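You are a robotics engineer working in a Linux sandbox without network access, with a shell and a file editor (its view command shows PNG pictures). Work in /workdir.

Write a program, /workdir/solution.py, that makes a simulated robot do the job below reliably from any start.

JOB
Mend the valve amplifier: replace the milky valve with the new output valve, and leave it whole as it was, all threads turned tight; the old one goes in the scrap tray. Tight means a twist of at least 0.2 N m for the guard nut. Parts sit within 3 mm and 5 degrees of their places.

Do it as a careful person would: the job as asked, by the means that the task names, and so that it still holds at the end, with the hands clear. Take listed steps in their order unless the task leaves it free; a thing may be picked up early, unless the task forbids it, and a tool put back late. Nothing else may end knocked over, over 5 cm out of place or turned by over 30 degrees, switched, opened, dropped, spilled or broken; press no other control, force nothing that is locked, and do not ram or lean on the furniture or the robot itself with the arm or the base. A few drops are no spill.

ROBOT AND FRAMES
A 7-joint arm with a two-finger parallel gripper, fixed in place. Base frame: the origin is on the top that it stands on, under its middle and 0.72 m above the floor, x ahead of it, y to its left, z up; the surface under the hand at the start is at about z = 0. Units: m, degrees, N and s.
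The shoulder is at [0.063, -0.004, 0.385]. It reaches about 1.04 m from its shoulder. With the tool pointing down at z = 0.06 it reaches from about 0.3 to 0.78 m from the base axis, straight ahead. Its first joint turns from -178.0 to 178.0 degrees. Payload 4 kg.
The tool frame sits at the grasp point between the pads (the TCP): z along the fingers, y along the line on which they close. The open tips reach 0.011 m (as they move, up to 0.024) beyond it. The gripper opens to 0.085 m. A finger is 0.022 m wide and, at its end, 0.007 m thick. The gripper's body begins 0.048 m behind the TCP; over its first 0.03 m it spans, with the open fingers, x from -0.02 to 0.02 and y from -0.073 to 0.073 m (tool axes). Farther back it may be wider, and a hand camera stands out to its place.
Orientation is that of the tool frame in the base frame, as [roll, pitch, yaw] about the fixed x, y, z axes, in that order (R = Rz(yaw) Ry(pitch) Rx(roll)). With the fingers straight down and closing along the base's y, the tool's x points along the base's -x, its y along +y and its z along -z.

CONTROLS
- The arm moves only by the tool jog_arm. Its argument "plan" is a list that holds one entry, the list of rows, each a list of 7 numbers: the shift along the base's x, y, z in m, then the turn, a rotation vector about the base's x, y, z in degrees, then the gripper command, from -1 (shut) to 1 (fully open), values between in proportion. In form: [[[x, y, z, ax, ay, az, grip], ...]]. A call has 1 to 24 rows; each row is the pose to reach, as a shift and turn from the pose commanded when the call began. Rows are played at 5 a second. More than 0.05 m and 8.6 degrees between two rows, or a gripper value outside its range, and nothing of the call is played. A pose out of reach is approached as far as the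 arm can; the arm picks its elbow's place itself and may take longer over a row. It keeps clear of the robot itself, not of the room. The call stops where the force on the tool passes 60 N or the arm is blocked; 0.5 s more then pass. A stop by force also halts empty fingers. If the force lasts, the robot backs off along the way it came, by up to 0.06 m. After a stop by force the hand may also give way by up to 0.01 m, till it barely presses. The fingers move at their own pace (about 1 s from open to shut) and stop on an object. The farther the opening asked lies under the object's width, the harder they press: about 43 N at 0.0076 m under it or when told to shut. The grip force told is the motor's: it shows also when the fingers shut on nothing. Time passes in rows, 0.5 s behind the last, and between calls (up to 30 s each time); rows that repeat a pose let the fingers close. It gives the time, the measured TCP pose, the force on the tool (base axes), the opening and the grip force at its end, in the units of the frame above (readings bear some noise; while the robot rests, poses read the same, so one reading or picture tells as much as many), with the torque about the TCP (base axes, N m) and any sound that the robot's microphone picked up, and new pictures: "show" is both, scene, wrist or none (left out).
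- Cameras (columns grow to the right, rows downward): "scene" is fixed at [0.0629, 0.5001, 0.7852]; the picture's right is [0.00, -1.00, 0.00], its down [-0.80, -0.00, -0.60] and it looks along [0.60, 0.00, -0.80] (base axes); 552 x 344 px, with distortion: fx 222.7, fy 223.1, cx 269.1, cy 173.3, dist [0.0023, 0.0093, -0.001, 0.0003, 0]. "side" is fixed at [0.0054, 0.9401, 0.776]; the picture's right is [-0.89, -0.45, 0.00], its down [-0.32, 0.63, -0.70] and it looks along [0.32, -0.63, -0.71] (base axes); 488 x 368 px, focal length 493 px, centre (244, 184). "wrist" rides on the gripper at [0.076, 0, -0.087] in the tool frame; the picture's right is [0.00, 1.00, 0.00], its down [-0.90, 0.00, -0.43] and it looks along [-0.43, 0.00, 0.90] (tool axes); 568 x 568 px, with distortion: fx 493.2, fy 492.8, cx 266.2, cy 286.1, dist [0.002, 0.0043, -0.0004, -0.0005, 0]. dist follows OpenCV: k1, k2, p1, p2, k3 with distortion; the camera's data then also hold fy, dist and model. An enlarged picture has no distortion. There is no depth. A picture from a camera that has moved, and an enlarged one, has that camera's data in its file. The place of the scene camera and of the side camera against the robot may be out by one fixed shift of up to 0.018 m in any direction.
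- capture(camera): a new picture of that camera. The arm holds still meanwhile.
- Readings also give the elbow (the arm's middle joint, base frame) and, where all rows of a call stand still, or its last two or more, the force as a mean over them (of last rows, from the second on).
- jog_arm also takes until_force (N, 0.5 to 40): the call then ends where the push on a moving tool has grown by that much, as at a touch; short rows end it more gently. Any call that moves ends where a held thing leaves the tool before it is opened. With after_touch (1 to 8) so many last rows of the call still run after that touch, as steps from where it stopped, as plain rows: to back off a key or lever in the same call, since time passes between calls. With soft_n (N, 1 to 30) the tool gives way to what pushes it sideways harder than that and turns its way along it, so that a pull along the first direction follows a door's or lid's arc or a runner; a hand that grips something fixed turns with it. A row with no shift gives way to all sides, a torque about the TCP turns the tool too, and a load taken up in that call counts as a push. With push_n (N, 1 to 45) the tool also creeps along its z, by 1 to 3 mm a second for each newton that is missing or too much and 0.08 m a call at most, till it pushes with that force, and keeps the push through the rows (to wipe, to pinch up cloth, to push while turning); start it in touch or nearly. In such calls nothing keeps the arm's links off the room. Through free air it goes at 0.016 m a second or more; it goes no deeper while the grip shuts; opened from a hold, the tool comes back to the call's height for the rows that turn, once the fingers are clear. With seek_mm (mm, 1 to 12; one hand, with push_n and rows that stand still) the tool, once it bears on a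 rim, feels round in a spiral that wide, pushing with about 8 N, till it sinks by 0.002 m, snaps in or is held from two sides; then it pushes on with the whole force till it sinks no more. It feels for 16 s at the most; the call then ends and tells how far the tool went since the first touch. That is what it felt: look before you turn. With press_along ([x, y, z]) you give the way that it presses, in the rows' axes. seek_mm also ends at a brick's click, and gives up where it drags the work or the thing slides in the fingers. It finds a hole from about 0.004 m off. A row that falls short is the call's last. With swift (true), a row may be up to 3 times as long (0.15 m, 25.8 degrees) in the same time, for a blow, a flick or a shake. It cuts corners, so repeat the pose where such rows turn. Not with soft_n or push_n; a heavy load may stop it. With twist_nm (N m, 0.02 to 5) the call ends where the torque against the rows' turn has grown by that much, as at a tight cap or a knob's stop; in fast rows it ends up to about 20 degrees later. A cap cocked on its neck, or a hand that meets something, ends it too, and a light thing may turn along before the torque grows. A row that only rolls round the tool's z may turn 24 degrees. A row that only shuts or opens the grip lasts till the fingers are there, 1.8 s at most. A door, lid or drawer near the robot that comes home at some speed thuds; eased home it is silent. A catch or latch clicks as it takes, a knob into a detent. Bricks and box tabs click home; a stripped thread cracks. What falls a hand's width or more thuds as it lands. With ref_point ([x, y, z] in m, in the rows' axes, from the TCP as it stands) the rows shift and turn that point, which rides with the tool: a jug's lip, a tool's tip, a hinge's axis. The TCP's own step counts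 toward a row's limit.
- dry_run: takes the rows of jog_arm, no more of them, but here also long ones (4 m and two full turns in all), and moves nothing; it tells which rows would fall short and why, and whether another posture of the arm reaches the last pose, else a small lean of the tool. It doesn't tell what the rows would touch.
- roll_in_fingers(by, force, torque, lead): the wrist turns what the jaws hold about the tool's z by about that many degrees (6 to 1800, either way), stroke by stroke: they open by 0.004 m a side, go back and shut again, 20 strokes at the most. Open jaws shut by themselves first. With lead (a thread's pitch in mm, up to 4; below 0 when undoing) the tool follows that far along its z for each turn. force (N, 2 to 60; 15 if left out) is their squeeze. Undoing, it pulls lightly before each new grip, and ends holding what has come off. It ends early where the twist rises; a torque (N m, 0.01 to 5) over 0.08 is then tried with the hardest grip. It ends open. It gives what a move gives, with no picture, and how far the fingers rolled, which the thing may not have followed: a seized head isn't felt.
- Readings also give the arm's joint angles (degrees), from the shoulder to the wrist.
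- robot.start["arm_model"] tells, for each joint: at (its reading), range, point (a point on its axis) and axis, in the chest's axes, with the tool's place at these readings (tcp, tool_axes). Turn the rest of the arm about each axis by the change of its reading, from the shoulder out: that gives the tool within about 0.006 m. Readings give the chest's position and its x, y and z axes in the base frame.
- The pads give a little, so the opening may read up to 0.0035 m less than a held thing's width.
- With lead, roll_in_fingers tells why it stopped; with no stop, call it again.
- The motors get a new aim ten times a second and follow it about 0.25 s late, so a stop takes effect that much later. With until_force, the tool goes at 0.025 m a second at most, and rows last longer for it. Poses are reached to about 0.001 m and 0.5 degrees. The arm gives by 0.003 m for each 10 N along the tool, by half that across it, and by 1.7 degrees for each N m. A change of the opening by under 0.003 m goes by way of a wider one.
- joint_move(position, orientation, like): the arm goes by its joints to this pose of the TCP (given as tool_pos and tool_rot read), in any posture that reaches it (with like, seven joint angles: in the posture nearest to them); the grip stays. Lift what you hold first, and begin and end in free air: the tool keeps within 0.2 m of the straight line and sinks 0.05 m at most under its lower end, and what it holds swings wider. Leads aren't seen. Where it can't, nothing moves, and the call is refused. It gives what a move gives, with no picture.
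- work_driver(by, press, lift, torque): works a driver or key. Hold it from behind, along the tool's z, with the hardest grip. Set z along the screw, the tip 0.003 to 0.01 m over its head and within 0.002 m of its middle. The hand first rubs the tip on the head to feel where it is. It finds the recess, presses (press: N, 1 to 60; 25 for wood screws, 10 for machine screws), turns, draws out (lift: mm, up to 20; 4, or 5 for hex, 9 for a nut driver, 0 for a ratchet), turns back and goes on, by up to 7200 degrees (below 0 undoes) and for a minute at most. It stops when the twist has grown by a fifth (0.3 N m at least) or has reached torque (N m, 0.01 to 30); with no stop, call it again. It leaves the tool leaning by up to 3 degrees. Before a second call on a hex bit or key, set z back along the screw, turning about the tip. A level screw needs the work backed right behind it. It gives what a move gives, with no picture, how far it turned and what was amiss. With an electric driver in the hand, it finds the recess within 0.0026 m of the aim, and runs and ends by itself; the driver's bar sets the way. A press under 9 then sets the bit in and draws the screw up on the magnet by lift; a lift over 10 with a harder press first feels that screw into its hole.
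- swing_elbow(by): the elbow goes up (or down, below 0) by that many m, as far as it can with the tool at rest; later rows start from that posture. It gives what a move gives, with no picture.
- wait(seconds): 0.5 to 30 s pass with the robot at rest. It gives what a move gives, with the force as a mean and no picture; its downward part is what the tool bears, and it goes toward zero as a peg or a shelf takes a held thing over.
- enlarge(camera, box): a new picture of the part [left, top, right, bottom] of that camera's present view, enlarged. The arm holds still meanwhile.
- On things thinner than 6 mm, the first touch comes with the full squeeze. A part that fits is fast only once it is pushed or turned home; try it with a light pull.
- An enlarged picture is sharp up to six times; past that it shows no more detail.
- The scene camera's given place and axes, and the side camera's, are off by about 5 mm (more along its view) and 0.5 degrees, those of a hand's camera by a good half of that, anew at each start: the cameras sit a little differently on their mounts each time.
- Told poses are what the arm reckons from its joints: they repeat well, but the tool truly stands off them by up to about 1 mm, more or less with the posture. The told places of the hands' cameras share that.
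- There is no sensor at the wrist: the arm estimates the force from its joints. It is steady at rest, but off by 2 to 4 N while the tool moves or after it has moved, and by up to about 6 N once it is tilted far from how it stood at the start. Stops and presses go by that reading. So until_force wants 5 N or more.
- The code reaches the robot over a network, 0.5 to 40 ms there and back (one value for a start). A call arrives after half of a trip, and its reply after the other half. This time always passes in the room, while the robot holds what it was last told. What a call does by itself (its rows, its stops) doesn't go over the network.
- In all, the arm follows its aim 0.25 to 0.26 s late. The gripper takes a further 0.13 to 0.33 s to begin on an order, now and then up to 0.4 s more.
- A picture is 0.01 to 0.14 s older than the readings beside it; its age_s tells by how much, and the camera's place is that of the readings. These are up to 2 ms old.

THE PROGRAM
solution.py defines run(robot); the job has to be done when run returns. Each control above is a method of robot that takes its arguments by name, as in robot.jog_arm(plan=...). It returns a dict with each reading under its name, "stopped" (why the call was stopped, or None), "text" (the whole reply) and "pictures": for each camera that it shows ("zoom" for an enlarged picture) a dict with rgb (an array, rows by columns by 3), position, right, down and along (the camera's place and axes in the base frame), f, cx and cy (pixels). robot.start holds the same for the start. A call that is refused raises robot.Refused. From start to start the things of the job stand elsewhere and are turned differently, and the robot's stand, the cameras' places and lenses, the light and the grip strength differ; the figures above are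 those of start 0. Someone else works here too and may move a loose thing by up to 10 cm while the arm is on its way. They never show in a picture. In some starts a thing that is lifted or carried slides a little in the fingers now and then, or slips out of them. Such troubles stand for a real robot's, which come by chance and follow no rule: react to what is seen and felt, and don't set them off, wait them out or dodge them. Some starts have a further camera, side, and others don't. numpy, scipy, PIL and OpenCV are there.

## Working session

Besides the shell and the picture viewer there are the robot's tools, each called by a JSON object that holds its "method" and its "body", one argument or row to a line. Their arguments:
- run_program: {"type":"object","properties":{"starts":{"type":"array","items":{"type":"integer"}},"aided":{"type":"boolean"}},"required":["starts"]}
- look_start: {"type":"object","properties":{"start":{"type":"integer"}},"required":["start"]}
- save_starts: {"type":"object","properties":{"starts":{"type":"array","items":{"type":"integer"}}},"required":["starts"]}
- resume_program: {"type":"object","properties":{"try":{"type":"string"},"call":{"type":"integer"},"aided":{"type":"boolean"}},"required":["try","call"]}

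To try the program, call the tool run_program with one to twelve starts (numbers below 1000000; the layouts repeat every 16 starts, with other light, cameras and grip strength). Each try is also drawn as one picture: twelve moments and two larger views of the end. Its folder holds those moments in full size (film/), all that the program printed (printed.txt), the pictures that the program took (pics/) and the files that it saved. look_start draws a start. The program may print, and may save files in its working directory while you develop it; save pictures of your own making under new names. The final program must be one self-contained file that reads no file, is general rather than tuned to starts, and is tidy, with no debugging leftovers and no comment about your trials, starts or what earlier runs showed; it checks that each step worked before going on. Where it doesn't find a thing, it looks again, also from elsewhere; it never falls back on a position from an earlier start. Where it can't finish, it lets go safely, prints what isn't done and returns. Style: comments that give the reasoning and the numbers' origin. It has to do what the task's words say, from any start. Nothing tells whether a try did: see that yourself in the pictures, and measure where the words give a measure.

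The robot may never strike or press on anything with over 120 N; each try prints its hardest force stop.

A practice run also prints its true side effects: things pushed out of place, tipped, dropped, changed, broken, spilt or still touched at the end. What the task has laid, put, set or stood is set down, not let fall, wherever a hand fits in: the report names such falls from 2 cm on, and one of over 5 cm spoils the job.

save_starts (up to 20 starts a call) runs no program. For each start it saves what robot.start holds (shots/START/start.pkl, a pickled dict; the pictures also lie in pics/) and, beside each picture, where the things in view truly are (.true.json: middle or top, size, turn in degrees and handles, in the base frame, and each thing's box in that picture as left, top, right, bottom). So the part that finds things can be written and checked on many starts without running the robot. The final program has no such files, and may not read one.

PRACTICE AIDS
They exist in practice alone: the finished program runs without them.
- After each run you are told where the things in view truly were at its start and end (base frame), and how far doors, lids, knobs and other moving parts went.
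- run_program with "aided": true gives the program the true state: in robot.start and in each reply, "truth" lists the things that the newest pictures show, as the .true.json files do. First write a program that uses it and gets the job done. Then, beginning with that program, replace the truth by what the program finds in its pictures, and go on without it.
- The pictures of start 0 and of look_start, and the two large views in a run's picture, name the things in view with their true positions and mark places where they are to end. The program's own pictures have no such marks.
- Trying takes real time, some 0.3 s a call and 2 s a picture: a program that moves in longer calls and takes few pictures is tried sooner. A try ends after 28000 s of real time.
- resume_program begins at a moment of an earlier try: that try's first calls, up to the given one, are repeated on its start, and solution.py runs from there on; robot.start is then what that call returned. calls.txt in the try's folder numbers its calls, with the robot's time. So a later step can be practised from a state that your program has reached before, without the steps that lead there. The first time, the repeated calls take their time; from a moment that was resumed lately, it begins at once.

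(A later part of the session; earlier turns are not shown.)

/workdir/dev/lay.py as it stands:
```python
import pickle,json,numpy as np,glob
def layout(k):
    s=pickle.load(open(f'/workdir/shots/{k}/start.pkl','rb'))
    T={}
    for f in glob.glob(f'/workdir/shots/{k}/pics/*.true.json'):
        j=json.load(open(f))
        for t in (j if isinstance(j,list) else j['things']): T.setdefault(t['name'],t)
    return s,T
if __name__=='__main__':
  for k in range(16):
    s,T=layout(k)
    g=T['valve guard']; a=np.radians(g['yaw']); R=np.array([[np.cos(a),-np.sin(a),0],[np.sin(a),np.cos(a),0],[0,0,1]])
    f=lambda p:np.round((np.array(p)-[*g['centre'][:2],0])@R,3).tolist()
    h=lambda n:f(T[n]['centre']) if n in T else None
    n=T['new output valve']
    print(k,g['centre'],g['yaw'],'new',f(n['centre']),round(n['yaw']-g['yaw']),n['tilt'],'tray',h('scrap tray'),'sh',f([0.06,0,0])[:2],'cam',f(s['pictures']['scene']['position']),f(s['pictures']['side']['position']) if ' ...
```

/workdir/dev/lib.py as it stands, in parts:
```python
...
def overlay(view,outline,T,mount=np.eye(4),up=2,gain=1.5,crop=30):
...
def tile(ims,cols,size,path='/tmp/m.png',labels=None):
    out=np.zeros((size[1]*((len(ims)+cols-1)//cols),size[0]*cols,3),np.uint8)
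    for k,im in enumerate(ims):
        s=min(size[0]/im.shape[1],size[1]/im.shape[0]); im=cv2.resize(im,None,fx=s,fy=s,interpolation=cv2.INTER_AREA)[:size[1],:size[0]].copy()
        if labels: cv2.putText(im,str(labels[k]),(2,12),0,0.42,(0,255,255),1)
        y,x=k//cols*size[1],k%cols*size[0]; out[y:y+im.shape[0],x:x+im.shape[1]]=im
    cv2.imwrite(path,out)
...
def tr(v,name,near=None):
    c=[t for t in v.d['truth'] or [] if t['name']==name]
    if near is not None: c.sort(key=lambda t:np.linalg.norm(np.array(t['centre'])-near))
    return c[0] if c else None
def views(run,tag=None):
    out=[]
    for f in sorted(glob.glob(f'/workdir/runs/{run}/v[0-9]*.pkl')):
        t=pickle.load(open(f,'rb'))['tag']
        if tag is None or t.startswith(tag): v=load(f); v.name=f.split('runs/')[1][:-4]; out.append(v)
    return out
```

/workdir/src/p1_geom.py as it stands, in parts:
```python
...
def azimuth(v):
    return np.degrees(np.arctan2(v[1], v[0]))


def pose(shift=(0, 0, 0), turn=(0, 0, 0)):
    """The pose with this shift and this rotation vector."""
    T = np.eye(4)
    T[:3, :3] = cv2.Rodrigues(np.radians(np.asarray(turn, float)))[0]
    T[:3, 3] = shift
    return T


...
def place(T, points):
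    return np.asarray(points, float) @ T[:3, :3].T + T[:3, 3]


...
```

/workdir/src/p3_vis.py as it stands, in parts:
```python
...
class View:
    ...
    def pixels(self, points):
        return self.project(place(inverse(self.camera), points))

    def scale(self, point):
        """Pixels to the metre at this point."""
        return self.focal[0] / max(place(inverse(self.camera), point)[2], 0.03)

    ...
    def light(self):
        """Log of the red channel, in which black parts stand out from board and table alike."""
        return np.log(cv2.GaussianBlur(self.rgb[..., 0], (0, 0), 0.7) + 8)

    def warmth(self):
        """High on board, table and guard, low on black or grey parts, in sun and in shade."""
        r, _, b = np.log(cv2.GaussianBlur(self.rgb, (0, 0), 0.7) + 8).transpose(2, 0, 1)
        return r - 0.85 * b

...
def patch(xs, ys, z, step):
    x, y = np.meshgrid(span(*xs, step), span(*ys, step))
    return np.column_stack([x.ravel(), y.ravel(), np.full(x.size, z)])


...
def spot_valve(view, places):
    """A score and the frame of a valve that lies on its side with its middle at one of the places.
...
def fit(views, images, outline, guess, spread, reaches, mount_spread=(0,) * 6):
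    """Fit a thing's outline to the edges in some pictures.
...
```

{"method": "run_program", "body": {
  "starts": [1,2,3,4,5,6,7,8,9,10,11,12],
  "aided": true
}}

```text
start 1: the program crashed; ended at 24 s after 10 calls; force stops 0; side effects: none; picture: runs/016_start1/film.png
truly, at the start (base frame, m): valve guard middle [0.552, 0.212, 0.158], turned -135.0 degrees; rectifier valve middle [0.591, 0.252, 0.111], turned -135.0 degrees; new output valve middle [0.782, 0.334, 0.025], turned 163.0 degrees; red driver valve middle [0.512, 0.172, 0.111], turned -135.0 degrees; guard nut middle [0.626, 0.286, 0.172], turned -135.0 degrees; guard nut middle [0.477, 0.138, 0.172], turned -135.0 degrees; milky valve middle [0.552, 0.212, 0.111], turned -135.0 degrees; scrap tray inside top [0.412, 0.037, 0.013], turned -135.0 degrees; boom microphone middle [0.537, -0.212, 0.287], turned 45.0 degrees; valve amplifier middle [0.572, 0.192, 0.092], turned -135.0 degrees
truly, at the end (base frame, m): valve guard middle [0.552, 0.212, 0.158], turned -135.0 degrees; rectifier valve middle [0.591, 0.252, 0.111], turned -135.0 degrees; new output valve middle [0.782, 0.334, 0.025], turned 163.0 degrees; red driver valve middle [0.512, 0.172, 0.111], turned -135.0 degrees; guard nut middle [0.626, 0.286, 0.172], turned -135.0 degrees; guard nut middle [0.477, 0.138, 0.172], turned -135.0 degrees; milky valve middle [0.552, 0.212, 0.111], turned -135.0 degrees; scrap tray inside top [0.412, 0.037, 0.013], turned -135.0 degrees; valve amplifier middle [0.572, 0.192, 0.092], turned -135.0 degrees; red work board middle [0.569, 0.194, 0.013], turned -135.0 degrees; amplifier leaflet middle [0.817, -0.013, 0.133], turned -135.0 degrees; scrap tray middle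 [0.412, 0.037, 0.023], turned -135.0 degrees
[2 t6] over 1.2005752 [8. 3. 0. 0. 0. 3.]
Traceback (most recent call last):
  File "solution.py", line 836, in run
    h.travel(min(c,key=lambda T:h.posture(T)[0])); v=h.look()
             ~~~^^^^^^^^^^^^^^^^^^^^^^^^^^^^^^^^
ValueError: min() iterable argument is empty

start 2: the program crashed; ended at 62 s after 28 calls; force stops 0; side effects: mend output is still touched; picture: runs/016_start2/film.png
truly, at the start (base frame, m): valve guard middle [0.481, 0.141, 0.158], turned -135.0 degrees; rectifier valve middle [0.52, 0.181, 0.111], turned -135.0 degrees; new output valve middle [0.716, 0.248, 0.024], turned 89.0 degrees; red driver valve middle [0.441, 0.102, 0.111], turned -135.0 degrees; guard nut middle [0.555, 0.216, 0.172], turned -135.0 degrees; guard nut middle [0.407, 0.067, 0.172], turned -135.0 degrees; milky valve middle [0.481, 0.141, 0.111], turned -135.0 degrees; scrap tray inside top [0.342, -0.033, 0.013], turned -135.0 degrees; valve amplifier middle [0.501, 0.121, 0.092], turned -135.0 degrees; red work board middle [0.499, 0.124, 0.013], turned -135.0 degrees; scrap tray middle [0.342, -0.033, 0.023], turned -135.0 degrees; boom microphone middle [0.467, -0.283, 0.287], turned 45.0 degrees
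truly, at the end (base frame, m): valve guard middle [0.481, 0.141, 0.158], turned -135.0 degrees; rectifier valve middle [0.52, 0.181, 0.111], turned -135.0 degrees; new output valve middle [0.481, 0.141, 0.281], turned 29.0 degrees; red driver valve middle [0.441, 0.102, 0.111], turned -135.0 degrees; guard nut middle [0.555, 0.216, 0.172], turned -135.0 degrees; guard nut middle [0.407, 0.067, 0.172], turned -135.0 degrees; milky valve middle [0.481, 0.141, 0.111], turned -135.0 degrees; scrap tray inside top [0.342, -0.033, 0.013], turned -135.0 degrees; valve amplifier middle [0.501, 0.121, 0.092], turned -135.0 degrees; red work board middle [0.499, 0.124, 0.013], turned -135.0 degrees; scrap tray middle [0.342, -0.033, 0.023], turned -135.0 degrees; amplifier leaflet middle [0.743, -0.037, 0.133], turned -130.0 degrees; boom microphone middle [0.467, -0.283, 0.287], turned 45.0 degrees
[2 t5] over 1.1400578 [ 4.  4.  0.  0.  0. -1.]
[12 t26] valve [0.716, 0.248, 0.024] 89.0 91
[12 t26] spot 0.89688075 [-3.75  6.25  0.  ] 0.998134798421867
[12 t26] grasp 90 0
[16 t38] down None [-0.5  0.  -0.6 -0.1  0.   0.1]
[17 t40] w 0.0285
[18 t40] held0 w 0.0285 (array([11.3 , -0.05, 12.9 ]), 91, 89.0, 'exp tilt 90')
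[20 t41] held1 w 0.0285 (array([11.7 ,  0.24, 12.5 ]), 91, 89.0, 'exp tilt 90')
[22 t50] held2 w 0.0285 (array([13.15, -0.21, 12.8 ]), 91, -44.0, 'exp tilt 90')
[26 t60] held3 w 0.0285 (array([11.8 , -0.33, 12.52]), 1, 30.0, 'exp tilt 0')
Traceback (most recent call last):
  File "solution.py", line 863, in run
    h.travel(amp@frame([-0.15,-0.17,0.07],unit([1,0,0]),-Z)@inverse(held))
    ~~~~~~~~^^^^^^^^^^^^^^^^^^^^^^^^^^^^^^^^^^^^^^^^^^^^^^^^^^^^^^^^^^^^^^
  File "solution.py", line 734, in travel
    reply = self.note(self.robot.joint_move(
                      ~~~~~~~~~~~~~~~~~~~~~^
  File "solution.py", line 784, in call
    try: rep=f(**kw)
             ~^^^^^^
Refused: it found no way there; nothing moved

start 3: the program ran to its end; ended at 91 s after 43 calls; force stops 0; side effects: none; picture: runs/016_start3/film.png
truly, at the start (base frame, m): valve guard middle [0.552, 0.141, 0.158], turned -135.0 degrees; rectifier valve middle [0.591, 0.181, 0.111], turned -135.0 degrees; new output valve middle [0.623, 0.345, 0.025], turned 91.0 degrees; red driver valve middle [0.512, 0.102, 0.111], turned -135.0 degrees; guard nut middle [0.626, 0.216, 0.172], turned -135.0 degrees; guard nut middle [0.477, 0.067, 0.172], turned -135.0 degrees; milky valve middle [0.552, 0.141, 0.111], turned -135.0 degrees; scrap tray inside top [0.412, -0.033, 0.013], turned -135.0 degrees; valve amplifier middle [0.572, 0.121, 0.092], turned -135.0 degrees; red work board middle [0.569, 0.124, 0.013], turned -135.0 degrees; scrap tray middle [0.412, -0.033, 0.023], turned -135.0 degrees; boom microphone middle [0.537, -0.283, 0.287], turned 45.0 degrees
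truly, at the end (base frame, m): valve guard middle [0.552, 0.141, 0.158], turned -135.0 degrees; rectifier valve middle [0.591, 0.181, 0.111], turned -135.0 degrees; new output valve middle [0.474, 0.367, 0.016], turned 137.0 degrees; red driver valve middle [0.512, 0.102, 0.111], turned -135.0 degrees; guard nut middle [0.626, 0.216, 0.172], turned -135.0 degrees; guard nut middle [0.477, 0.067, 0.172], turned -135.0 degrees; milky valve middle [0.552, 0.141, 0.111], turned -135.0 degrees; scrap tray inside top [0.412, -0.033, 0.013], turned -135.0 degrees; red work board middle [0.569, 0.124, 0.013], turned -135.0 degrees; valve amplifier middle [0.572, 0.121, 0.092], turned -135.0 degrees; scrap tray middle [0.412, -0.033, 0.023], turned -135.0 degrees
[2 t4] over 1.079318 [-2. -6.  0.  0.  0. -1.]
[12 t25] valve [0.623, 0.345, 0.025] 91.0 92
[12 t25] spot 0.66509354 [16.25  2.5   0.  ] -0.9935718556765877
[12 t25] grasp 70 0
[16 t34] down None [-0.03 -0.1   0.19  0.   -0.1   0.2 ]
[17 t36] w 0.0316
[18 t36] held0 w 0.0316 (array([11.03, -0.27, 20.22]), 92, 91.0, 'exp tilt 90')
[20 t37] held1 w 0.0316 (array([10.67,  0.15, 20.38]), 92, 91.0, 'exp tilt 90')
[22 t44] held2 w 0.0316 (array([10.24,  0.58, 20.65]), 92, 135.0, 'exp tilt 90')
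[25 t53] held3 w 0.0319 (array([10.17,  0.21, 18.83]), 175, -148.0, 'exp tilt 0')
[29 t61] held2 w 0.0319 (array([10.73, -0.09, 18.56]), 85, 136.0, 'exp tilt 90')
[33 t71] held3 w 0.0319 (array([10.53,  0.26, 18.72]), 175, -149.0, 'exp tilt 0')
[37 t78] held4 w 0.0319 (array([11.33,  0.09, 18.84]), 85, 136.0, 'exp tilt 90')
[38 t83] down stopped in row 20: the force on the tool changed by as much as was asked; the commanded pose now lies on the row's line, as far along as the tool got 0.0324
[41 t86] {'name': 'new output valve', 'centre': [0.474, 0.367, 0.016], 'size': [0.032, 0.032, 0.089], 'yaw': 137.0, 'tilt': 92, 'foot_top_z': [-0.008, 0.039]}
[43 t91] {'name': 'new output valve', 'centre': [0.474, 0.367, 0.016], 'size': [0.032, 0.032, 0.089], 'yaw': 137.0, 'tilt': 92, 'foot_top_z': [-0.008, 0.039]}

start 4: the program ran to its end; ended at 95 s after 42 calls; force stops 0; side effects: none; picture: runs/016_start4/film.png
truly, at the start (base frame, m): valve guard middle [0.516, 0.106, 0.158], turned -135.0 degrees; rectifier valve middle [0.556, 0.146, 0.111], turned -135.0 degrees; new output valve middle [0.616, 0.303, 0.024], turned -94.0 degrees; red driver valve middle [0.477, 0.066, 0.111], turned -135.0 degrees; guard nut middle [0.59, 0.18, 0.172], turned -135.0 degrees; guard nut middle [0.442, 0.032, 0.172], turned -135.0 degrees; milky valve middle [0.516, 0.106, 0.111], turned -135.0 degrees; scrap tray inside top [0.377, -0.069, 0.013], turned -135.0 degrees; boom microphone middle [0.502, -0.318, 0.287], turned 45.0 degrees; valve amplifier middle [0.537, 0.085, 0.092], turned -135.0 degrees; scrap tray middle [0.377, -0.069, 0.023], turned -135.0 degrees; red work board middle [0.534, 0.088, 0.013], turned -135.0 degrees; amplifier leaflet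 middle [0.737, -0.103, 0.133], turned -135.0 degrees
truly, at the end (base frame, m): valve guard middle [0.516, 0.106, 0.158], turned -135.0 degrees; rectifier valve middle [0.556, 0.146, 0.111], turned -135.0 degrees; new output valve middle [0.448, 0.321, 0.015], turned -44.0 degrees; red driver valve middle [0.477, 0.066, 0.111], turned -135.0 degrees; guard nut middle [0.59, 0.18, 0.172], turned -135.0 degrees; guard nut middle [0.442, 0.032, 0.172], turned -135.0 degrees; milky valve middle [0.516, 0.106, 0.111], turned -135.0 degrees; scrap tray inside top [0.377, -0.069, 0.013], turned -135.0 degrees; red work board middle [0.534, 0.088, 0.013], turned -135.0 degrees; valve amplifier middle [0.537, 0.085, 0.092], turned -135.0 degrees; scrap tray middle [0.377, -0.069, 0.023], turned -135.0 degrees
[2 t16] over 1.1289775 [ 9. -1.  0.  0.  0. -1.]
[12 t36] valve [0.616, 0.303, 0.024] -94.0 91
[12 t36] spot 0.90184337 [-3.75 -3.75  0.  ] 0.9998476951563912
[12 t36] grasp 70 0
[16 t46] down None [ 0.43  0.31 -0.21  0.11  0.19  0.13]
[17 t47] w 0.0285
[18 t47] held0 w 0.0285 (array([10.58,  0.2 , 19.99]), 91, -94.0, 'exp tilt 90')
[20 t49] held1 w 0.0285 (array([10.47,  0.29, 19.5 ]), 91, -94.0, 'exp tilt 90')
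[22 t51] held2 w 0.0285 (array([10.62,  0.49, 19.32]), 91, -45.0, 'exp tilt 90')
[26 t60] held3 w 0.0285 (array([ 9.91,  0.16, 19.93]), 1, 16.0, 'exp tilt 0')
[29 t67] held2 w 0.0285 (array([10.25,  0.13, 19.51]), 91, -45.0, 'exp tilt 90')
[32 t75] held3 w 0.0285 (array([ 9.15,  0.14, 19.88]), 1, 16.0, 'exp tilt 0')
[36 t83] held4 w 0.0285 (array([ 9.98,  0.4 , 19.63]), 91, -45.0, 'exp tilt 90')
[37 t87] down stopped in row 21: the force on the tool changed by as much as was asked; the commanded pose now lies on the row's line, as far along as the tool got 0.0303
[40 t90] {'name': 'new output valve', 'centre': [0.448, 0.321, 0.015], 'size': [0.032, 0.032, 0.089], 'yaw': -44.0, 'tilt': 91, 'foot_top_z': [-0.005, 0.036]}
[42 t96] {'name': 'new output valve', 'centre': [0.448, 0.321, 0.015], 'size': [0.032, 0.032, 0.089], 'yaw': -44.0, 'tilt': 91, 'foot_top_z': [-0.005, 0.036]}

start 5: the program ran to its end; ended at 38 s after 12 calls; force stops 0; side effects: none; picture: runs/016_start5/film.png
truly, at the start (base frame, m): valve guard middle [0.516, 0.106, 0.158], turned -135.0 degrees; rectifier valve middle [0.556, 0.146, 0.111], turned -135.0 degrees; new output valve middle [0.709, 0.245, 0.025], turned -178.0 degrees; red driver valve middle [0.477, 0.066, 0.111], turned -135.0 degrees; guard nut middle [0.59, 0.18, 0.172], turned -135.0 degrees; guard nut middle [0.442, 0.032, 0.172], turned -135.0 degrees; milky valve middle [0.516, 0.106, 0.111], turned -135.0 degrees; scrap tray inside top [0.377, -0.069, 0.013], turned -135.0 degrees; boom microphone middle [0.502, -0.318, 0.287], turned 45.0 degrees; valve amplifier middle [0.537, 0.085, 0.092], turned -135.0 degrees; scrap tray middle [0.377, -0.069, 0.023], turned -135.0 degrees; amplifier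 leaflet middle [0.751, -0.1, 0.133], turned -135.0 degrees; red work board middle [0.534, 0.088, 0.013], turned -135.0 degrees
truly, at the end (base frame, m): valve guard middle [0.516, 0.106, 0.158], turned -135.0 degrees; rectifier valve middle [0.556, 0.146, 0.111], turned -135.0 degrees; new output valve middle [0.709, 0.245, 0.025], turned -178.0 degrees; red driver valve middle [0.477, 0.066, 0.111], turned -135.0 degrees; guard nut middle [0.59, 0.18, 0.172], turned -135.0 degrees; guard nut middle [0.442, 0.032, 0.172], turned -135.0 degrees; milky valve middle [0.516, 0.106, 0.111], turned -135.0 degrees; scrap tray inside top [0.377, -0.069, 0.013], turned -135.0 degrees; valve amplifier middle [0.537, 0.085, 0.092], turned -135.0 degrees; red work board middle [0.534, 0.088, 0.013], turned -135.0 degrees; amplifier leaflet middle [0.751, -0.1, 0.133], turned -135.0 degrees
[2 t18] over 1.2666514 [-1.  4.  0.  0.  0. -1.]
[12 t38] valve [0.709, 0.245, 0.025] -178.0 92
[12 t38] spot 0.73766035 [0. 0. 0.] 0.9993908270190958
[12 t38] no grasp

start 6: the program crashed; ended at 24 s after 10 calls; force stops 0; side effects: none; picture: runs/016_start6/film.png
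truly, at the start (base frame, m): valve guard middle [0.29, 0.49, 0.158], turned -90.0 degrees; rectifier valve middle [0.29, 0.546, 0.111], turned -90.0 degrees; new output valve middle [0.256, 0.769, 0.023], turned -9.0 degrees; red driver valve middle [0.29, 0.434, 0.111], turned -90.0 degrees; guard nut middle [0.29, 0.595, 0.172], turned -90.0 degrees; guard nut middle [0.29, 0.385, 0.172], turned -90.0 degrees; milky valve middle [0.29, 0.49, 0.111], turned -90.0 degrees; scrap tray inside top [0.315, 0.268, 0.013], turned -90.0 degrees
truly, at the end (base frame, m): valve guard middle [0.29, 0.49, 0.158], turned -90.0 degrees; rectifier valve middle [0.29, 0.546, 0.111], turned -90.0 degrees; new output valve middle [0.256, 0.769, 0.023], turned -9.0 degrees; red driver valve middle [0.29, 0.434, 0.111], turned -90.0 degrees; guard nut middle [0.29, 0.595, 0.172], turned -90.0 degrees; guard nut middle [0.29, 0.385, 0.172], turned -90.0 degrees; milky valve middle [0.29, 0.49, 0.111], turned -90.0 degrees; scrap tray inside top [0.315, 0.268, 0.013], turned -90.0 degrees; valve amplifier middle [0.319, 0.49, 0.092], turned -90.0 degrees; red work board middle [0.315, 0.49, 0.013], turned -90.0 degrees; amplifier leaflet middle [0.609, 0.519, 0.133], turned -97.0 degrees; scrap tray middle [0.315, 0.268, 0.023], turned -90.0 degrees
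[2 t5] over 1.305759 [ 0. -5.  0.  0.  0.  2.]
Traceback (most recent call last):
  File "solution.py", line 836, in run
    h.travel(min(c,key=lambda T:h.posture(T)[0])); v=h.look()
             ~~~^^^^^^^^^^^^^^^^^^^^^^^^^^^^^^^^
ValueError: min() iterable argument is empty

start 7: the program crashed; ended at 40 s after 22 calls; force stops 0; side effects: mend output is still touched; picture: runs/016_start7/film.png
truly, at the start (base frame, m): valve guard middle [0.29, 0.39, 0.158], turned -90.0 degrees; rectifier valve middle [0.29, 0.446, 0.111], turned -90.0 degrees; new output valve middle [0.353, 0.637, 0.025], turned -106.0 degrees; red driver valve middle [0.29, 0.334, 0.111], turned -90.0 degrees; guard nut middle [0.29, 0.495, 0.172], turned -90.0 degrees; guard nut middle [0.29, 0.285, 0.172], turned -90.0 degrees; milky valve middle [0.29, 0.39, 0.111], turned -90.0 degrees; scrap tray inside top [0.315, 0.168, 0.013], turned -90.0 degrees; boom microphone middle [0.58, 0.08, 0.287], turned 90.0 degrees; valve amplifier middle [0.319, 0.39, 0.092], turned -90.0 degrees; amplifier leaflet middle [0.603, 0.483, 0.133], turned -97.0 degrees; scrap tray middle [0.315, 0.168, 0.023], turned -90.0 degrees
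truly, at the end (base frame, m): valve guard middle [0.29, 0.39, 0.158], turned -90.0 degrees; rectifier valve middle [0.29, 0.446, 0.111], turned -90.0 degrees; new output valve middle [0.353, 0.637, 0.094], turned -106.0 degrees; red driver valve middle [0.29, 0.334, 0.111], turned -90.0 degrees; guard nut middle [0.29, 0.495, 0.172], turned -90.0 degrees; guard nut middle [0.29, 0.285, 0.172], turned -90.0 degrees; milky valve middle [0.29, 0.39, 0.111], turned -90.0 degrees; scrap tray inside top [0.315, 0.168, 0.013], turned -90.0 degrees; valve amplifier middle [0.319, 0.39, 0.092], turned -90.0 degrees; red work board middle [0.315, 0.39, 0.013], turned -90.0 degrees; amplifier leaflet middle [0.603, 0.483, 0.133], turned -97.0 degrees
[2 t4] over 1.2003994 [ 5. 15.  0.  0.  0. -2.]
[12 t24] valve [0.353, 0.637, 0.025] -106.0 92
[12 t24] spot 0.9094065 [ 8.75 -3.75  0.  ] 0.9998476951563912
[12 t24] grasp 70 0
[16 t36] down None [-0.09 -0.21 -0.01 -0.09  0.03  0.07]
[17 t37] w 0.0284
[18 t37] held0 w 0.0284 (array([10.73, -0.23, 20.51]), 92, -106.0, 'exp tilt 90')
[20 t38] held1 w 0.0284 (array([10.87, -0.19, 20.85]), 92, -106.0, 'exp tilt 90')
Traceback (most recent call last):
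  File "solution.py", line 863, in run
    h.travel(amp@frame([-0.15,-0.17,0.07],unit([1,0,0]),-Z)@inverse(held))
    ~~~~~~~~^^^^^^^^^^^^^^^^^^^^^^^^^^^^^^^^^^^^^^^^^^^^^^^^^^^^^^^^^^^^^^
  File "solution.py", line 734, in travel
    reply = self.note(self.robot.joint_move(
                      ~~~~~~~~~~~~~~~~~~~~~^
  File "solution.py", line 784, in call
    try: rep=f(**kw)
             ~^^^^^^
Refused: it found no way there; nothing moved

start 8: the program crashed; ended at 61 s after 26 calls; force stops 0; side effects: mend output is still touched; picture: runs/016_start8/film.png
truly, at the start (base frame, m): valve guard middle [0.446, 0.106, 0.158], turned -135.0 degrees; rectifier valve middle [0.485, 0.146, 0.111], turned -135.0 degrees; new output valve middle [0.662, 0.227, 0.024], turned -126.0 degrees; red driver valve middle [0.406, 0.066, 0.111], turned -135.0 degrees; guard nut middle [0.52, 0.18, 0.172], turned -135.0 degrees; guard nut middle [0.371, 0.032, 0.172], turned -135.0 degrees; milky valve middle [0.446, 0.106, 0.111], turned -135.0 degrees; scrap tray inside top [0.306, -0.069, 0.013], turned -135.0 degrees; boom microphone middle [0.431, -0.318, 0.287], turned 45.0 degrees; amplifier leaflet middle [0.723, -0.049, 0.133], turned -131.0 degrees; valve amplifier middle [0.466, 0.085, 0.092], turned -135.0 degrees; scrap tray middle [0.306, -0.069, 0.023], turned -135.0 degrees; red work board middle [0.463, 0.088, 0.013], turned -135.0 degrees
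truly, at the end (base frame, m): valve guard middle [0.446, 0.106, 0.158], turned -135.0 degrees; rectifier valve middle [0.485, 0.146, 0.111], turned -135.0 degrees; new output valve middle [0.4, 0.3, 0.28], turned -46.0 degrees; red driver valve middle [0.406, 0.066, 0.111], turned -135.0 degrees; guard nut middle [0.52, 0.18, 0.172], turned -135.0 degrees; guard nut middle [0.371, 0.032, 0.172], turned -135.0 degrees; milky valve middle [0.446, 0.106, 0.111], turned -135.0 degrees; scrap tray inside top [0.306, -0.069, 0.013], turned -135.0 degrees; valve amplifier middle [0.466, 0.085, 0.092], turned -135.0 degrees; red work board middle [0.463, 0.088, 0.013], turned -135.0 degrees
[2 t17] over 1.3358432 [ 4. -6.  0.  0.  0. -1.]
[12 t37] valve [0.662, 0.227, 0.024] -126.0 91
[12 t37] spot 0.85757875 [ 1.25 -2.5   0.  ] 0.9998476951563914
[12 t37] grasp 70 0
[16 t47] down None [-0.49  0.16 -0.61 -0.12 -0.16 -0.2 ]
[17 t49] w 0.0285
[18 t49] held0 w 0.0285 (array([11.23,  0.01, 20.36]), 91, -127.0, 'exp tilt 90')
[20 t50] held1 w 0.0285 (array([11.14,  0.65, 20.61]), 91, -127.0, 'exp tilt 90')
[24 t57] held2 w 0.0285 (array([10.85,  0.16, 20.01]), 91, -46.0, 'exp tilt 90')
Traceback (most recent call last):
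  File "solution.py", line 865, in run
    h.travel(min((amp@pose([0,0,0.2],[0,0,a-roll])@inverse(held) for a in (75,90,105,120)),key=lambda T:h.posture(T)[0]))
    ~~~~~~~~^^^^^^^^^^^^^^^^^^^^^^^^^^^^^^^^^^^^^^^^^^^^^^^^^^^^^^^^^^^^^^^^^^^^^^^^^^^^^^^^^^^^^^^^^^^^^^^^^^^^^^^^^^^^^
  File "solution.py", line 734, in travel
    reply = self.note(self.robot.joint_move(
                      ~~~~~~~~~~~~~~~~~~~~~^
  File "solution.py", line 784, in call
    try: rep=f(**kw)
             ~^^^^^^
Refused: it found no way there; nothing moved

start 9: the program crashed; ended at 42 s after 24 calls; force stops 0; side effects: mend output is still touched; picture: runs/016_start9/film.png
truly, at the start (base frame, m): valve guard middle [0.481, 0.141, 0.158], turned -135.0 degrees; rectifier valve middle [0.52, 0.181, 0.111], turned -135.0 degrees; new output valve middle [0.58, 0.363, 0.024], turned 115.0 degrees; red driver valve middle [0.441, 0.102, 0.111], turned -135.0 degrees; guard nut middle [0.555, 0.216, 0.172], turned -135.0 degrees; guard nut middle [0.407, 0.067, 0.172], turned -135.0 degrees; milky valve middle [0.481, 0.141, 0.111], turned -135.0 degrees; scrap tray inside top [0.342, -0.033, 0.013], turned -135.0 degrees; boom microphone middle [0.467, -0.283, 0.287], turned 45.0 degrees; valve amplifier middle [0.501, 0.121, 0.092], turned -135.0 degrees; red work board middle [0.499, 0.124, 0.013], turned -135.0 degrees; scrap tray middle [0.342, -0.033, 0.023], turned -135.0 degrees; amplifier leaflet middle [0.721, -0.054, 0.133], turned -143.0 degrees
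truly, at the end (base frame, m): valve guard middle [0.481, 0.141, 0.158], turned -135.0 degrees; rectifier valve middle [0.52, 0.181, 0.111], turned -135.0 degrees; new output valve middle [0.435, 0.336, 0.281], turned 134.0 degrees; red driver valve middle [0.441, 0.102, 0.111], turned -135.0 degrees; guard nut middle [0.555, 0.216, 0.172], turned -135.0 degrees; guard nut middle [0.407, 0.067, 0.172], turned -135.0 degrees; milky valve middle [0.481, 0.141, 0.111], turned -135.0 degrees; scrap tray inside top [0.342, -0.033, 0.013], turned -135.0 degrees; valve amplifier middle [0.501, 0.121, 0.092], turned -135.0 degrees; red work board middle [0.499, 0.124, 0.013], turned -135.0 degrees
[2 t5] over 1.0847632 [  4. -11.   0.   0.   0.   1.]
[12 t26] valve [0.58, 0.363, 0.024] 115.0 91
[12 t26] spot 0.82035655 [6.25 0.   0.  ] -0.9961946980917455
[12 t26] grasp 70 0
[16 t33] down None [-0.13  0.42 -0.11  0.04  0.13 -0.07]
[17 t35] w 0.0307
[18 t35] held0 w 0.0307 (array([10.72,  0.44, 20.36]), 91, 114.0, 'exp tilt 90')
[20 t36] held1 w 0.0307 (array([11.17, -0.21, 20.64]), 91, 114.0, 'exp tilt 90')
[22 t38] held2 w 0.0307 (array([11.41, -0.21, 19.97]), 91, 134.0, 'exp tilt 90')
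Traceback (most recent call last):
  File "solution.py", line 865, in run
    h.travel(min((amp@pose([0,0,0.2],[0,0,a-roll])@inverse(held) for a in (75,90,105,120)),key=lambda T:h.posture(T)[0]))
    ~~~~~~~~^^^^^^^^^^^^^^^^^^^^^^^^^^^^^^^^^^^^^^^^^^^^^^^^^^^^^^^^^^^^^^^^^^^^^^^^^^^^^^^^^^^^^^^^^^^^^^^^^^^^^^^^^^^^^
  File "solution.py", line 734, in travel
    reply = self.note(self.robot.joint_move(
                      ~~~~~~~~~~~~~~~~~~~~~^
  File "solution.py", line 784, in call
    try: rep=f(**kw)
             ~^^^^^^
Refused: it found no way there; nothing moved

start 10: the program crashed; ended at 22 s after 10 calls; force stops 0; side effects: none; picture: runs/016_start10/film.png
truly, at the start (base frame, m): valve guard middle [0.29, 0.49, 0.158], turned -90.0 degrees; rectifier valve middle [0.29, 0.546, 0.111], turned -90.0 degrees; new output valve middle [0.235, 0.746, 0.024], turned -141.0 degrees; red driver valve middle [0.29, 0.434, 0.111], turned -90.0 degrees; guard nut middle [0.29, 0.595, 0.172], turned -90.0 degrees; guard nut middle [0.29, 0.385, 0.172], turned -90.0 degrees; milky valve middle [0.29, 0.49, 0.111], turned -90.0 degrees; scrap tray inside top [0.315, 0.268, 0.013], turned -90.0 degrees; valve amplifier middle [0.319, 0.49, 0.092], turned -90.0 degrees
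truly, at the end (base frame, m): valve guard middle [0.29, 0.49, 0.158], turned -90.0 degrees; rectifier valve middle [0.29, 0.546, 0.111], turned -90.0 degrees; new output valve middle [0.235, 0.746, 0.024], turned -141.0 degrees; red driver valve middle [0.29, 0.434, 0.111], turned -90.0 degrees; guard nut middle [0.29, 0.595, 0.172], turned -90.0 degrees; guard nut middle [0.29, 0.385, 0.172], turned -90.0 degrees; milky valve middle [0.29, 0.49, 0.111], turned -90.0 degrees; scrap tray inside top [0.315, 0.268, 0.013], turned -90.0 degrees; valve amplifier middle [0.319, 0.49, 0.092], turned -90.0 degrees; red work board middle [0.315, 0.49, 0.013], turned -90.0 degrees; amplifier leaflet middle [0.62, 0.59, 0.133], turned -92.0 degrees; scrap tray middle [0.315, 0.268, 0.023], turned -90.0 degrees
[2 t4] over 1.1804707 [  5. -10.   0.   0.   0.   2.]
Traceback (most recent call last):
  File "solution.py", line 836, in run
    h.travel(min(c,key=lambda T:h.posture(T)[0])); v=h.look()
             ~~~^^^^^^^^^^^^^^^^^^^^^^^^^^^^^^^^
ValueError: min() iterable argument is empty

start 11: the program ran to its end; ended at 37 s after 20 calls; force stops 0; side effects: none; picture: runs/016_start11/film.png
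truly, at the start (base frame, m): valve guard middle [0.516, 0.177, 0.158], turned -135.0 degrees; rectifier valve middle [0.556, 0.216, 0.111], turned -135.0 degrees; new output valve middle [0.749, 0.321, 0.025], turned 31.0 degrees; red driver valve middle [0.477, 0.137, 0.111], turned -135.0 degrees; guard nut middle [0.59, 0.251, 0.172], turned -135.0 degrees; guard nut middle [0.442, 0.102, 0.172], turned -135.0 degrees; milky valve middle [0.516, 0.177, 0.111], turned -135.0 degrees; scrap tray inside top [0.377, 0.002, 0.013], turned -135.0 degrees; valve amplifier middle [0.537, 0.156, 0.092], turned -135.0 degrees; red work board middle [0.534, 0.159, 0.013], turned -135.0 degrees
truly, at the end (base frame, m): valve guard middle [0.516, 0.177, 0.158], turned -135.0 degrees; rectifier valve middle [0.556, 0.216, 0.111], turned -135.0 degrees; new output valve middle [0.74, 0.223, 0.025], turned 24.0 degrees; red driver valve middle [0.477, 0.137, 0.111], turned -135.0 degrees; guard nut middle [0.59, 0.251, 0.172], turned -135.0 degrees; guard nut middle [0.442, 0.102, 0.172], turned -135.0 degrees; milky valve middle [0.516, 0.177, 0.111], turned -135.0 degrees; scrap tray inside top [0.377, 0.002, 0.013], turned -135.0 degrees; valve amplifier middle [0.537, 0.156, 0.092], turned -135.0 degrees; red work board middle [0.534, 0.159, 0.013], turned -135.0 degrees; amplifier leaflet middle [0.78, 0.002, 0.133], turned -134.0 degrees
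[2 t3] over 1.098534 [ -6. -12.   0.   0.   0.   1.]
[12 t24] valve [0.749, 0.321, 0.025] 31.0 92
[12 t24] spot 0.8993052 [-3.75 -2.5   0.  ] 0.9998476951563913
[12 t24] grasp 70 10
[16 t34] down None [-0.37  0.21 -0.12  0.05 -0.05 -0.34]
[17 t36] w 0.0
[18 t36] held0 w 0.0 (array([-60.24, -57.25, -12.88]), 92, 24.0, 'exp tilt 90')
[20 t37] held1 w 0.0 (array([-73.57, -64.29,  25.14]), 92, 24.0, 'exp tilt 90')

start 12: the program ran to its end; ended at 106 s after 46 calls; force stops 0; side effects: none; picture: runs/016_start12/film.png
truly, at the start (base frame, m): valve guard middle [0.552, 0.141, 0.158], turned -135.0 degrees; rectifier valve middle [0.591, 0.181, 0.111], turned -135.0 degrees; new output valve middle [0.647, 0.319, 0.024], turned 167.0 degrees; red driver valve middle [0.512, 0.102, 0.111], turned -135.0 degrees; guard nut middle [0.626, 0.216, 0.172], turned -135.0 degrees; guard nut middle [0.477, 0.067, 0.172], turned -135.0 degrees; milky valve middle [0.552, 0.141, 0.111], turned -135.0 degrees; scrap tray inside top [0.412, -0.033, 0.013], turned -135.0 degrees; valve amplifier middle [0.572, 0.121, 0.092], turned -135.0 degrees
truly, at the end (base frame, m): valve guard middle [0.552, 0.141, 0.158], turned -135.0 degrees; rectifier valve middle [0.591, 0.181, 0.111], turned -135.0 degrees; new output valve middle [0.487, 0.358, 0.015], turned -41.0 degrees; red driver valve middle [0.512, 0.102, 0.111], turned -135.0 degrees; guard nut middle [0.626, 0.216, 0.172], turned -135.0 degrees; guard nut middle [0.477, 0.067, 0.172], turned -135.0 degrees; milky valve middle [0.552, 0.141, 0.111], turned -135.0 degrees; scrap tray inside top [0.412, -0.033, 0.013], turned -135.0 degrees; valve amplifier middle [0.572, 0.121, 0.092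], turned -135.0 degrees; red work board middle [0.569, 0.124, 0.013], turned -135.0 degrees; scrap tray middle [0.412, -0.033, 0.023], turned -135.0 degrees
[2 t4] over 1.2068291 [28. 24.  0.  0.  0.  1.]
[12 t25] valve [0.647, 0.319, 0.024] 167.0 91
[12 t25] spot 0.8188058 [  1.25 -11.25   0.  ] 0.9925461516413221
[12 t25] grasp 70 -10
[16 t39] down None [-0.6  -0.31 -0.82 -0.23 -0.    0.04]
[17 t41] w 0.0319
[18 t41] held0 w 0.0319 (array([11.1 ,  1.16, 24.84]), 91, 170.0, 'exp tilt 90')
[20 t42] held1 w 0.0319 (array([11.52,  1.67, 24.13]), 91, 170.0, 'exp tilt 90')
[24 t57] held2 w 0.0319 (array([12.26, -0.52, 24.72]), 91, -42.0, 'exp tilt 90')
[28 t67] held3 w 0.0319 (array([11.9 ,  0.64, 24.41]), 178, 115.0, 'exp tilt 0')
[32 t76] held2 w 0.0319 (array([12.11, -0.08, 25.27]), 91, -43.0, 'exp tilt 90')
[36 t86] held3 w 0.0317 (array([11.49,  0.5 , 26.04]), 179, 110.0, 'exp tilt 0')
[40 t94] held4 w 0.0317 (array([12.22, -0.51, 26.8 ]), 91, -39.0, 'exp tilt 90')
[41 t98] down stopped in row 20: the force on the tool changed by as much as was asked; the commanded pose now lies on the row's line, as far along as the tool got 0.036
[44 t100] {'name': 'new output valve', 'centre': [0.487, 0.358, 0.015], 'size': [0.032, 0.032, 0.089], 'yaw': -41.0, 'tilt': 91, 'foot_top_z': [-0.005, 0.036]}
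[46 t106] {'name': 'new output valve', 'centre': [0.487, 0.358, 0.015], 'size': [0.032, 0.032, 0.089], 'yaw': -41.0, 'tilt': 91, 'foot_top_z': [-0.005, 0.036]}
```

```bash
cd /workdir; cut -c1-170 runs/016_start11/log.txt | sed -n 16,28p; cat > /tmp/p.py <<'E'
exec(open('/workdir/dev/lib.py').read())
ims=[];L=[]
for v in views('01[46]_*','lying')+views('016_*','laid')[::2]:
    t=tr(v,'new output valve'); px=v.pixels(np.array(t['centre'])).astype(int); r=int(0.075*v.scale(np.array(t['centre'])))
    im=cv2.copyMakeBorder(np.clip(v.rgb[...,::-1]*1.6,0,255).astype(np.uint8),r,r,r,r,0)
    ims.append(im[px[1]:px[1]+2*r,px[0]:px[0]+2*r]); L.append(v.name)
tile(ims,5,(300,300),labels=L)
E
python3 /tmp/p.py
```

```text
# grasp 70 10
13 jog_a t26 {n: 1,end: [0.0,0.0,0.0,0.0,0.0,0.0,42]} | [710.2,340.3,244.4] [-179.9,-11.5,44.8] F [-0.31,0.58,-1.62] Mz 0.04 w 0.042 0.1 [25,60,-2,39,-2,70,19] 
14 joint t32 {like: [15,86,0,12,-22,79,112]} | [755.6,303.3,83.4] [169.3,-19.7,124.4] F [-0.5,0.4,-2.4] Mz -0.08 w 0.042 0.1 [14,86,-3,13,-19,78,111] 
15 capture pregrasp
16 jog_a t34 {until_force: 8,n: 9,end: [0.0,0.0,-40.0,0.0,0.0,0.0,42]} | [755.3,303.6,43.9] [169.3,-19.7,124.3] F [-1.2,1.7,-1.4] Mz -0.03 w 0.042 0.0 [14,90,-3,10,-19,77
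# down None [-0.37  0.21 -0.12  0.05 -0.05 -0.34]
17 jog_a t36 {n: 1,end: [0.0,0.0,0.0,0.0,0.0,0.0,0]} | [755.4,303.6,43.4] [169.3,-19.7,124.8] F [-1.5,1.06,-1.43] Mz 0.02 w 0.0 35.9 [14,91,-3,8,-19,78,112] 
# w 0.0
18 enlarge held0
# held0 w 0.0 (array([-60.24, -57.25, -12.88]), 92, 24.0, 'exp tilt 90')
19 jog_a t37 {n: 5,end: [0.0,0.0,40.0,0.0,0.0,0.0,0]} | [755.7,303.1,84.3] [169.3,-19.7,124.7] F [-0.1,1.0,-1.8] Mz 0.03 w 0.0 36.0 [14,86,-4,12,-19,79,112] 
20 enlarge held1
# held1 w 0.0 (array([-73.57, -64.29,  25.14]), 92, 24.0, 'exp tilt 90')
```

View /tmp/m.png

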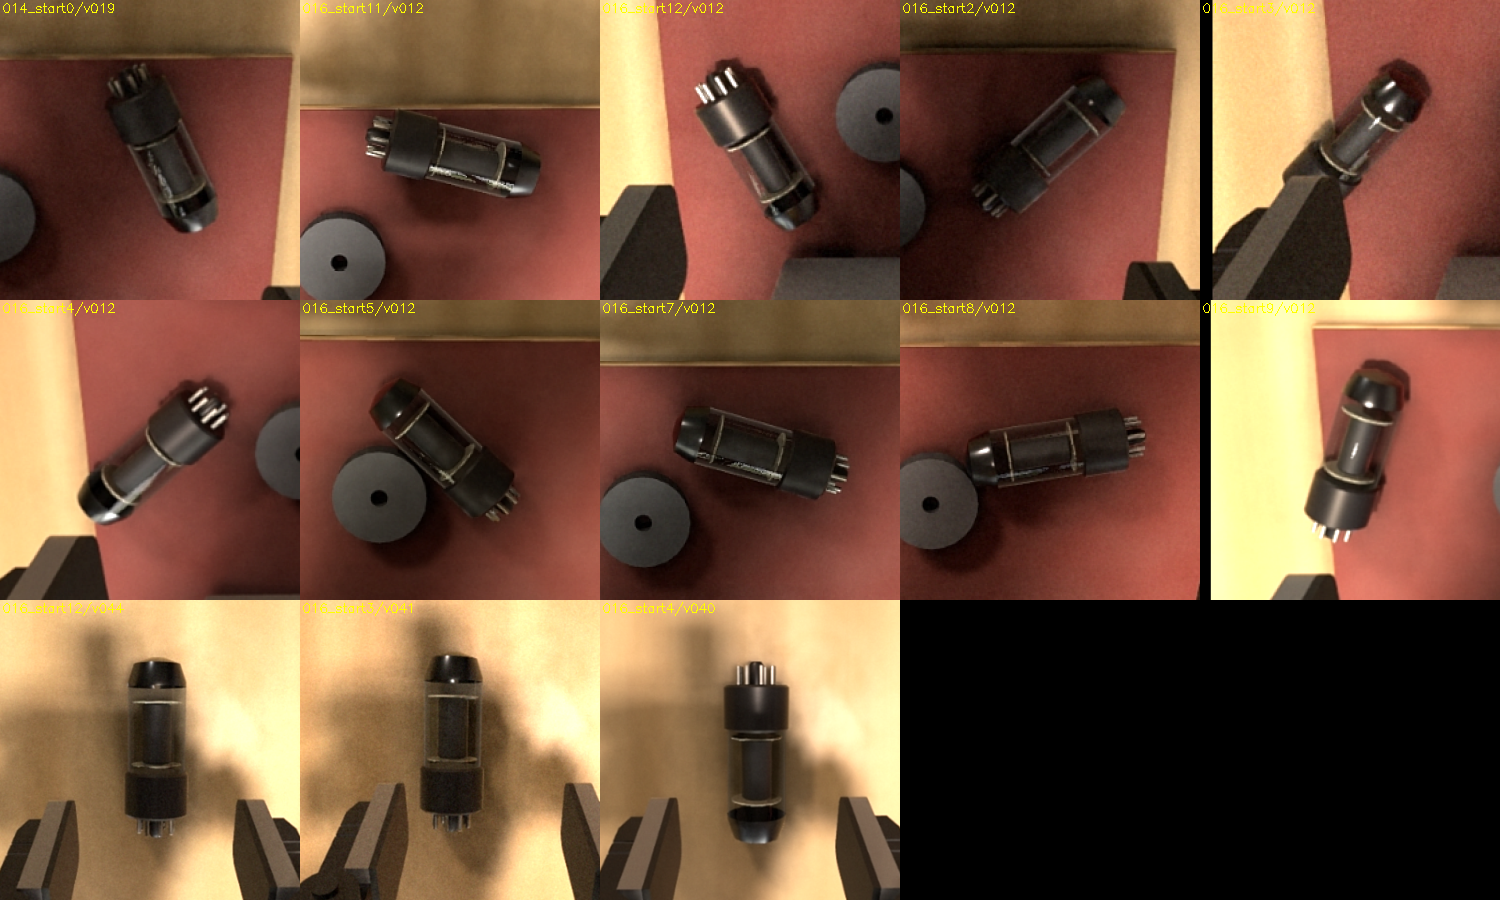

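```bash
cd /workdir; cat > /tmp/p.py <<'E'
exec(open('/workdir/dev/lib.py').read())
ims=[];L=[]
for v in views('01[46]_*','lying')+views('016_*','laid')[::2]+views('01[46]_*','pregrasp'):
    t=tr(v,'new output valve'); c=np.array(t['centre'])
    sc,V=spot_valve(v,c+patch((-.05,.05),(-.05,.05),0,0.005))
    res=[]
    for flip in (0,1):
        for mid in ((0.0445,0.05) if flip else (0.0445,0.0445)):
            g=V if not flip else V@pose(2*mid*Z,(180,0,0))
            if not flip and res: continue
            V2,_,share=fit([v],[v.warmth()+0.3*v.light()],valve_outline,g,(0,.005,.005,5,0,0),(0.005,0.003,0.0015,0.001))
            res.append((share,V2))
    best=max(res,key=lambda r:r[0])
    print(v.name,'%.2f'%sc,np.round([r[0] for r in res],2),(place(best[1],0.0445*Z)-c)*1000,round((azimuth(best[1][:3,2])-t['yaw'])%180-90,1))
    ims.append(overlay(v,valve_outline,best[1],up=3,crop=20)); L.append(v.name)
tile(ims,6,(260,260),labels=L)
E
python3 /tmp/p.py
```

```text
014_start0/v019 0.89 [0.54 0.42 0.42] [5.02 1.26 0.  ] -2.1
016_start11/v012 0.90 [0.39 0.36 0.38] [-4.05 -2.68  0.  ] -4.3
016_start12/v012 0.82 [0.3  0.32 0.46] [ 6.33 -0.85  0.  ] -6.7
016_start2/v012 0.90 [0.52 0.47 0.41] [-3.79  4.63  0.  ] -1.0
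016_start3/v012 0.67 [0.4  0.25 0.58] [7.12 1.04 0.  ] 2.5
016_start4/v012 0.90 [0.37 0.43 0.31] [-2.17 -2.78  0.  ] 3.5
016_start5/v012 0.74 [0.56 0.32 0.32] [-1.02 -2.15  0.  ] -0.9
016_start7/v012 0.91 [0.43 0.37 0.41] [ 6.6  -1.67  0.  ] -1.8
016_start8/v012 0.86 [0.59 0.38 0.39] [ 1.26 -1.69  0.  ] 1.2
016_start9/v012 0.82 [0.37 0.51 0.5 ] [ 3.59 -1.69  0.  ] -4.2
016_start12/v044 0.80 [0.43 0.3  0.45] [8.33 6.73 0.  ] -2.3
016_start3/v041 0.77 [0.47 0.29 0.37] [0.21 2.3  0.  ] -4.5
016_start4/v040 0.83 [0.48 0.36 0.35] [ 1.03 -2.26  0.  ] 2.1
014_start0/v022 0.90 [0.61 0.44 0.35] [3.58 1.19 0.  ] -0.4
016_start11/v015 0.86 [0.38 0.36 0.43] [  2.17 -15.36   0.  ] -6.5
016_start12/v015 0.90 [0.39 0.41 0.37] [1.35 1.21 0.  ] -5.5
016_start2/v015 0.84 [0.44 0.18 0.42] [-10.39  -5.14   0.  ] 0.1
016_start3/v015 0.86 [0.55 0.27 0.45] [ 0.65 -0.08  0.  ] 3.0
016_start4/v015 0.90 [0.51 0.36 0.37] [-0.38 -3.1   0.  ] -0.5
016_start7/v015 0.90 [0.42 0.35 0.33] [-0.9  -7.11  0.  ] 3.1
016_start8/v015 0.86 [0.5  0.34 0.31] [ 0.5  -1.38  0.  ] 1.3
016_start9/v015 0.88 [0.49 0.27 0.3 ] [-2.7  -4.07  0.  ] 1.6
```

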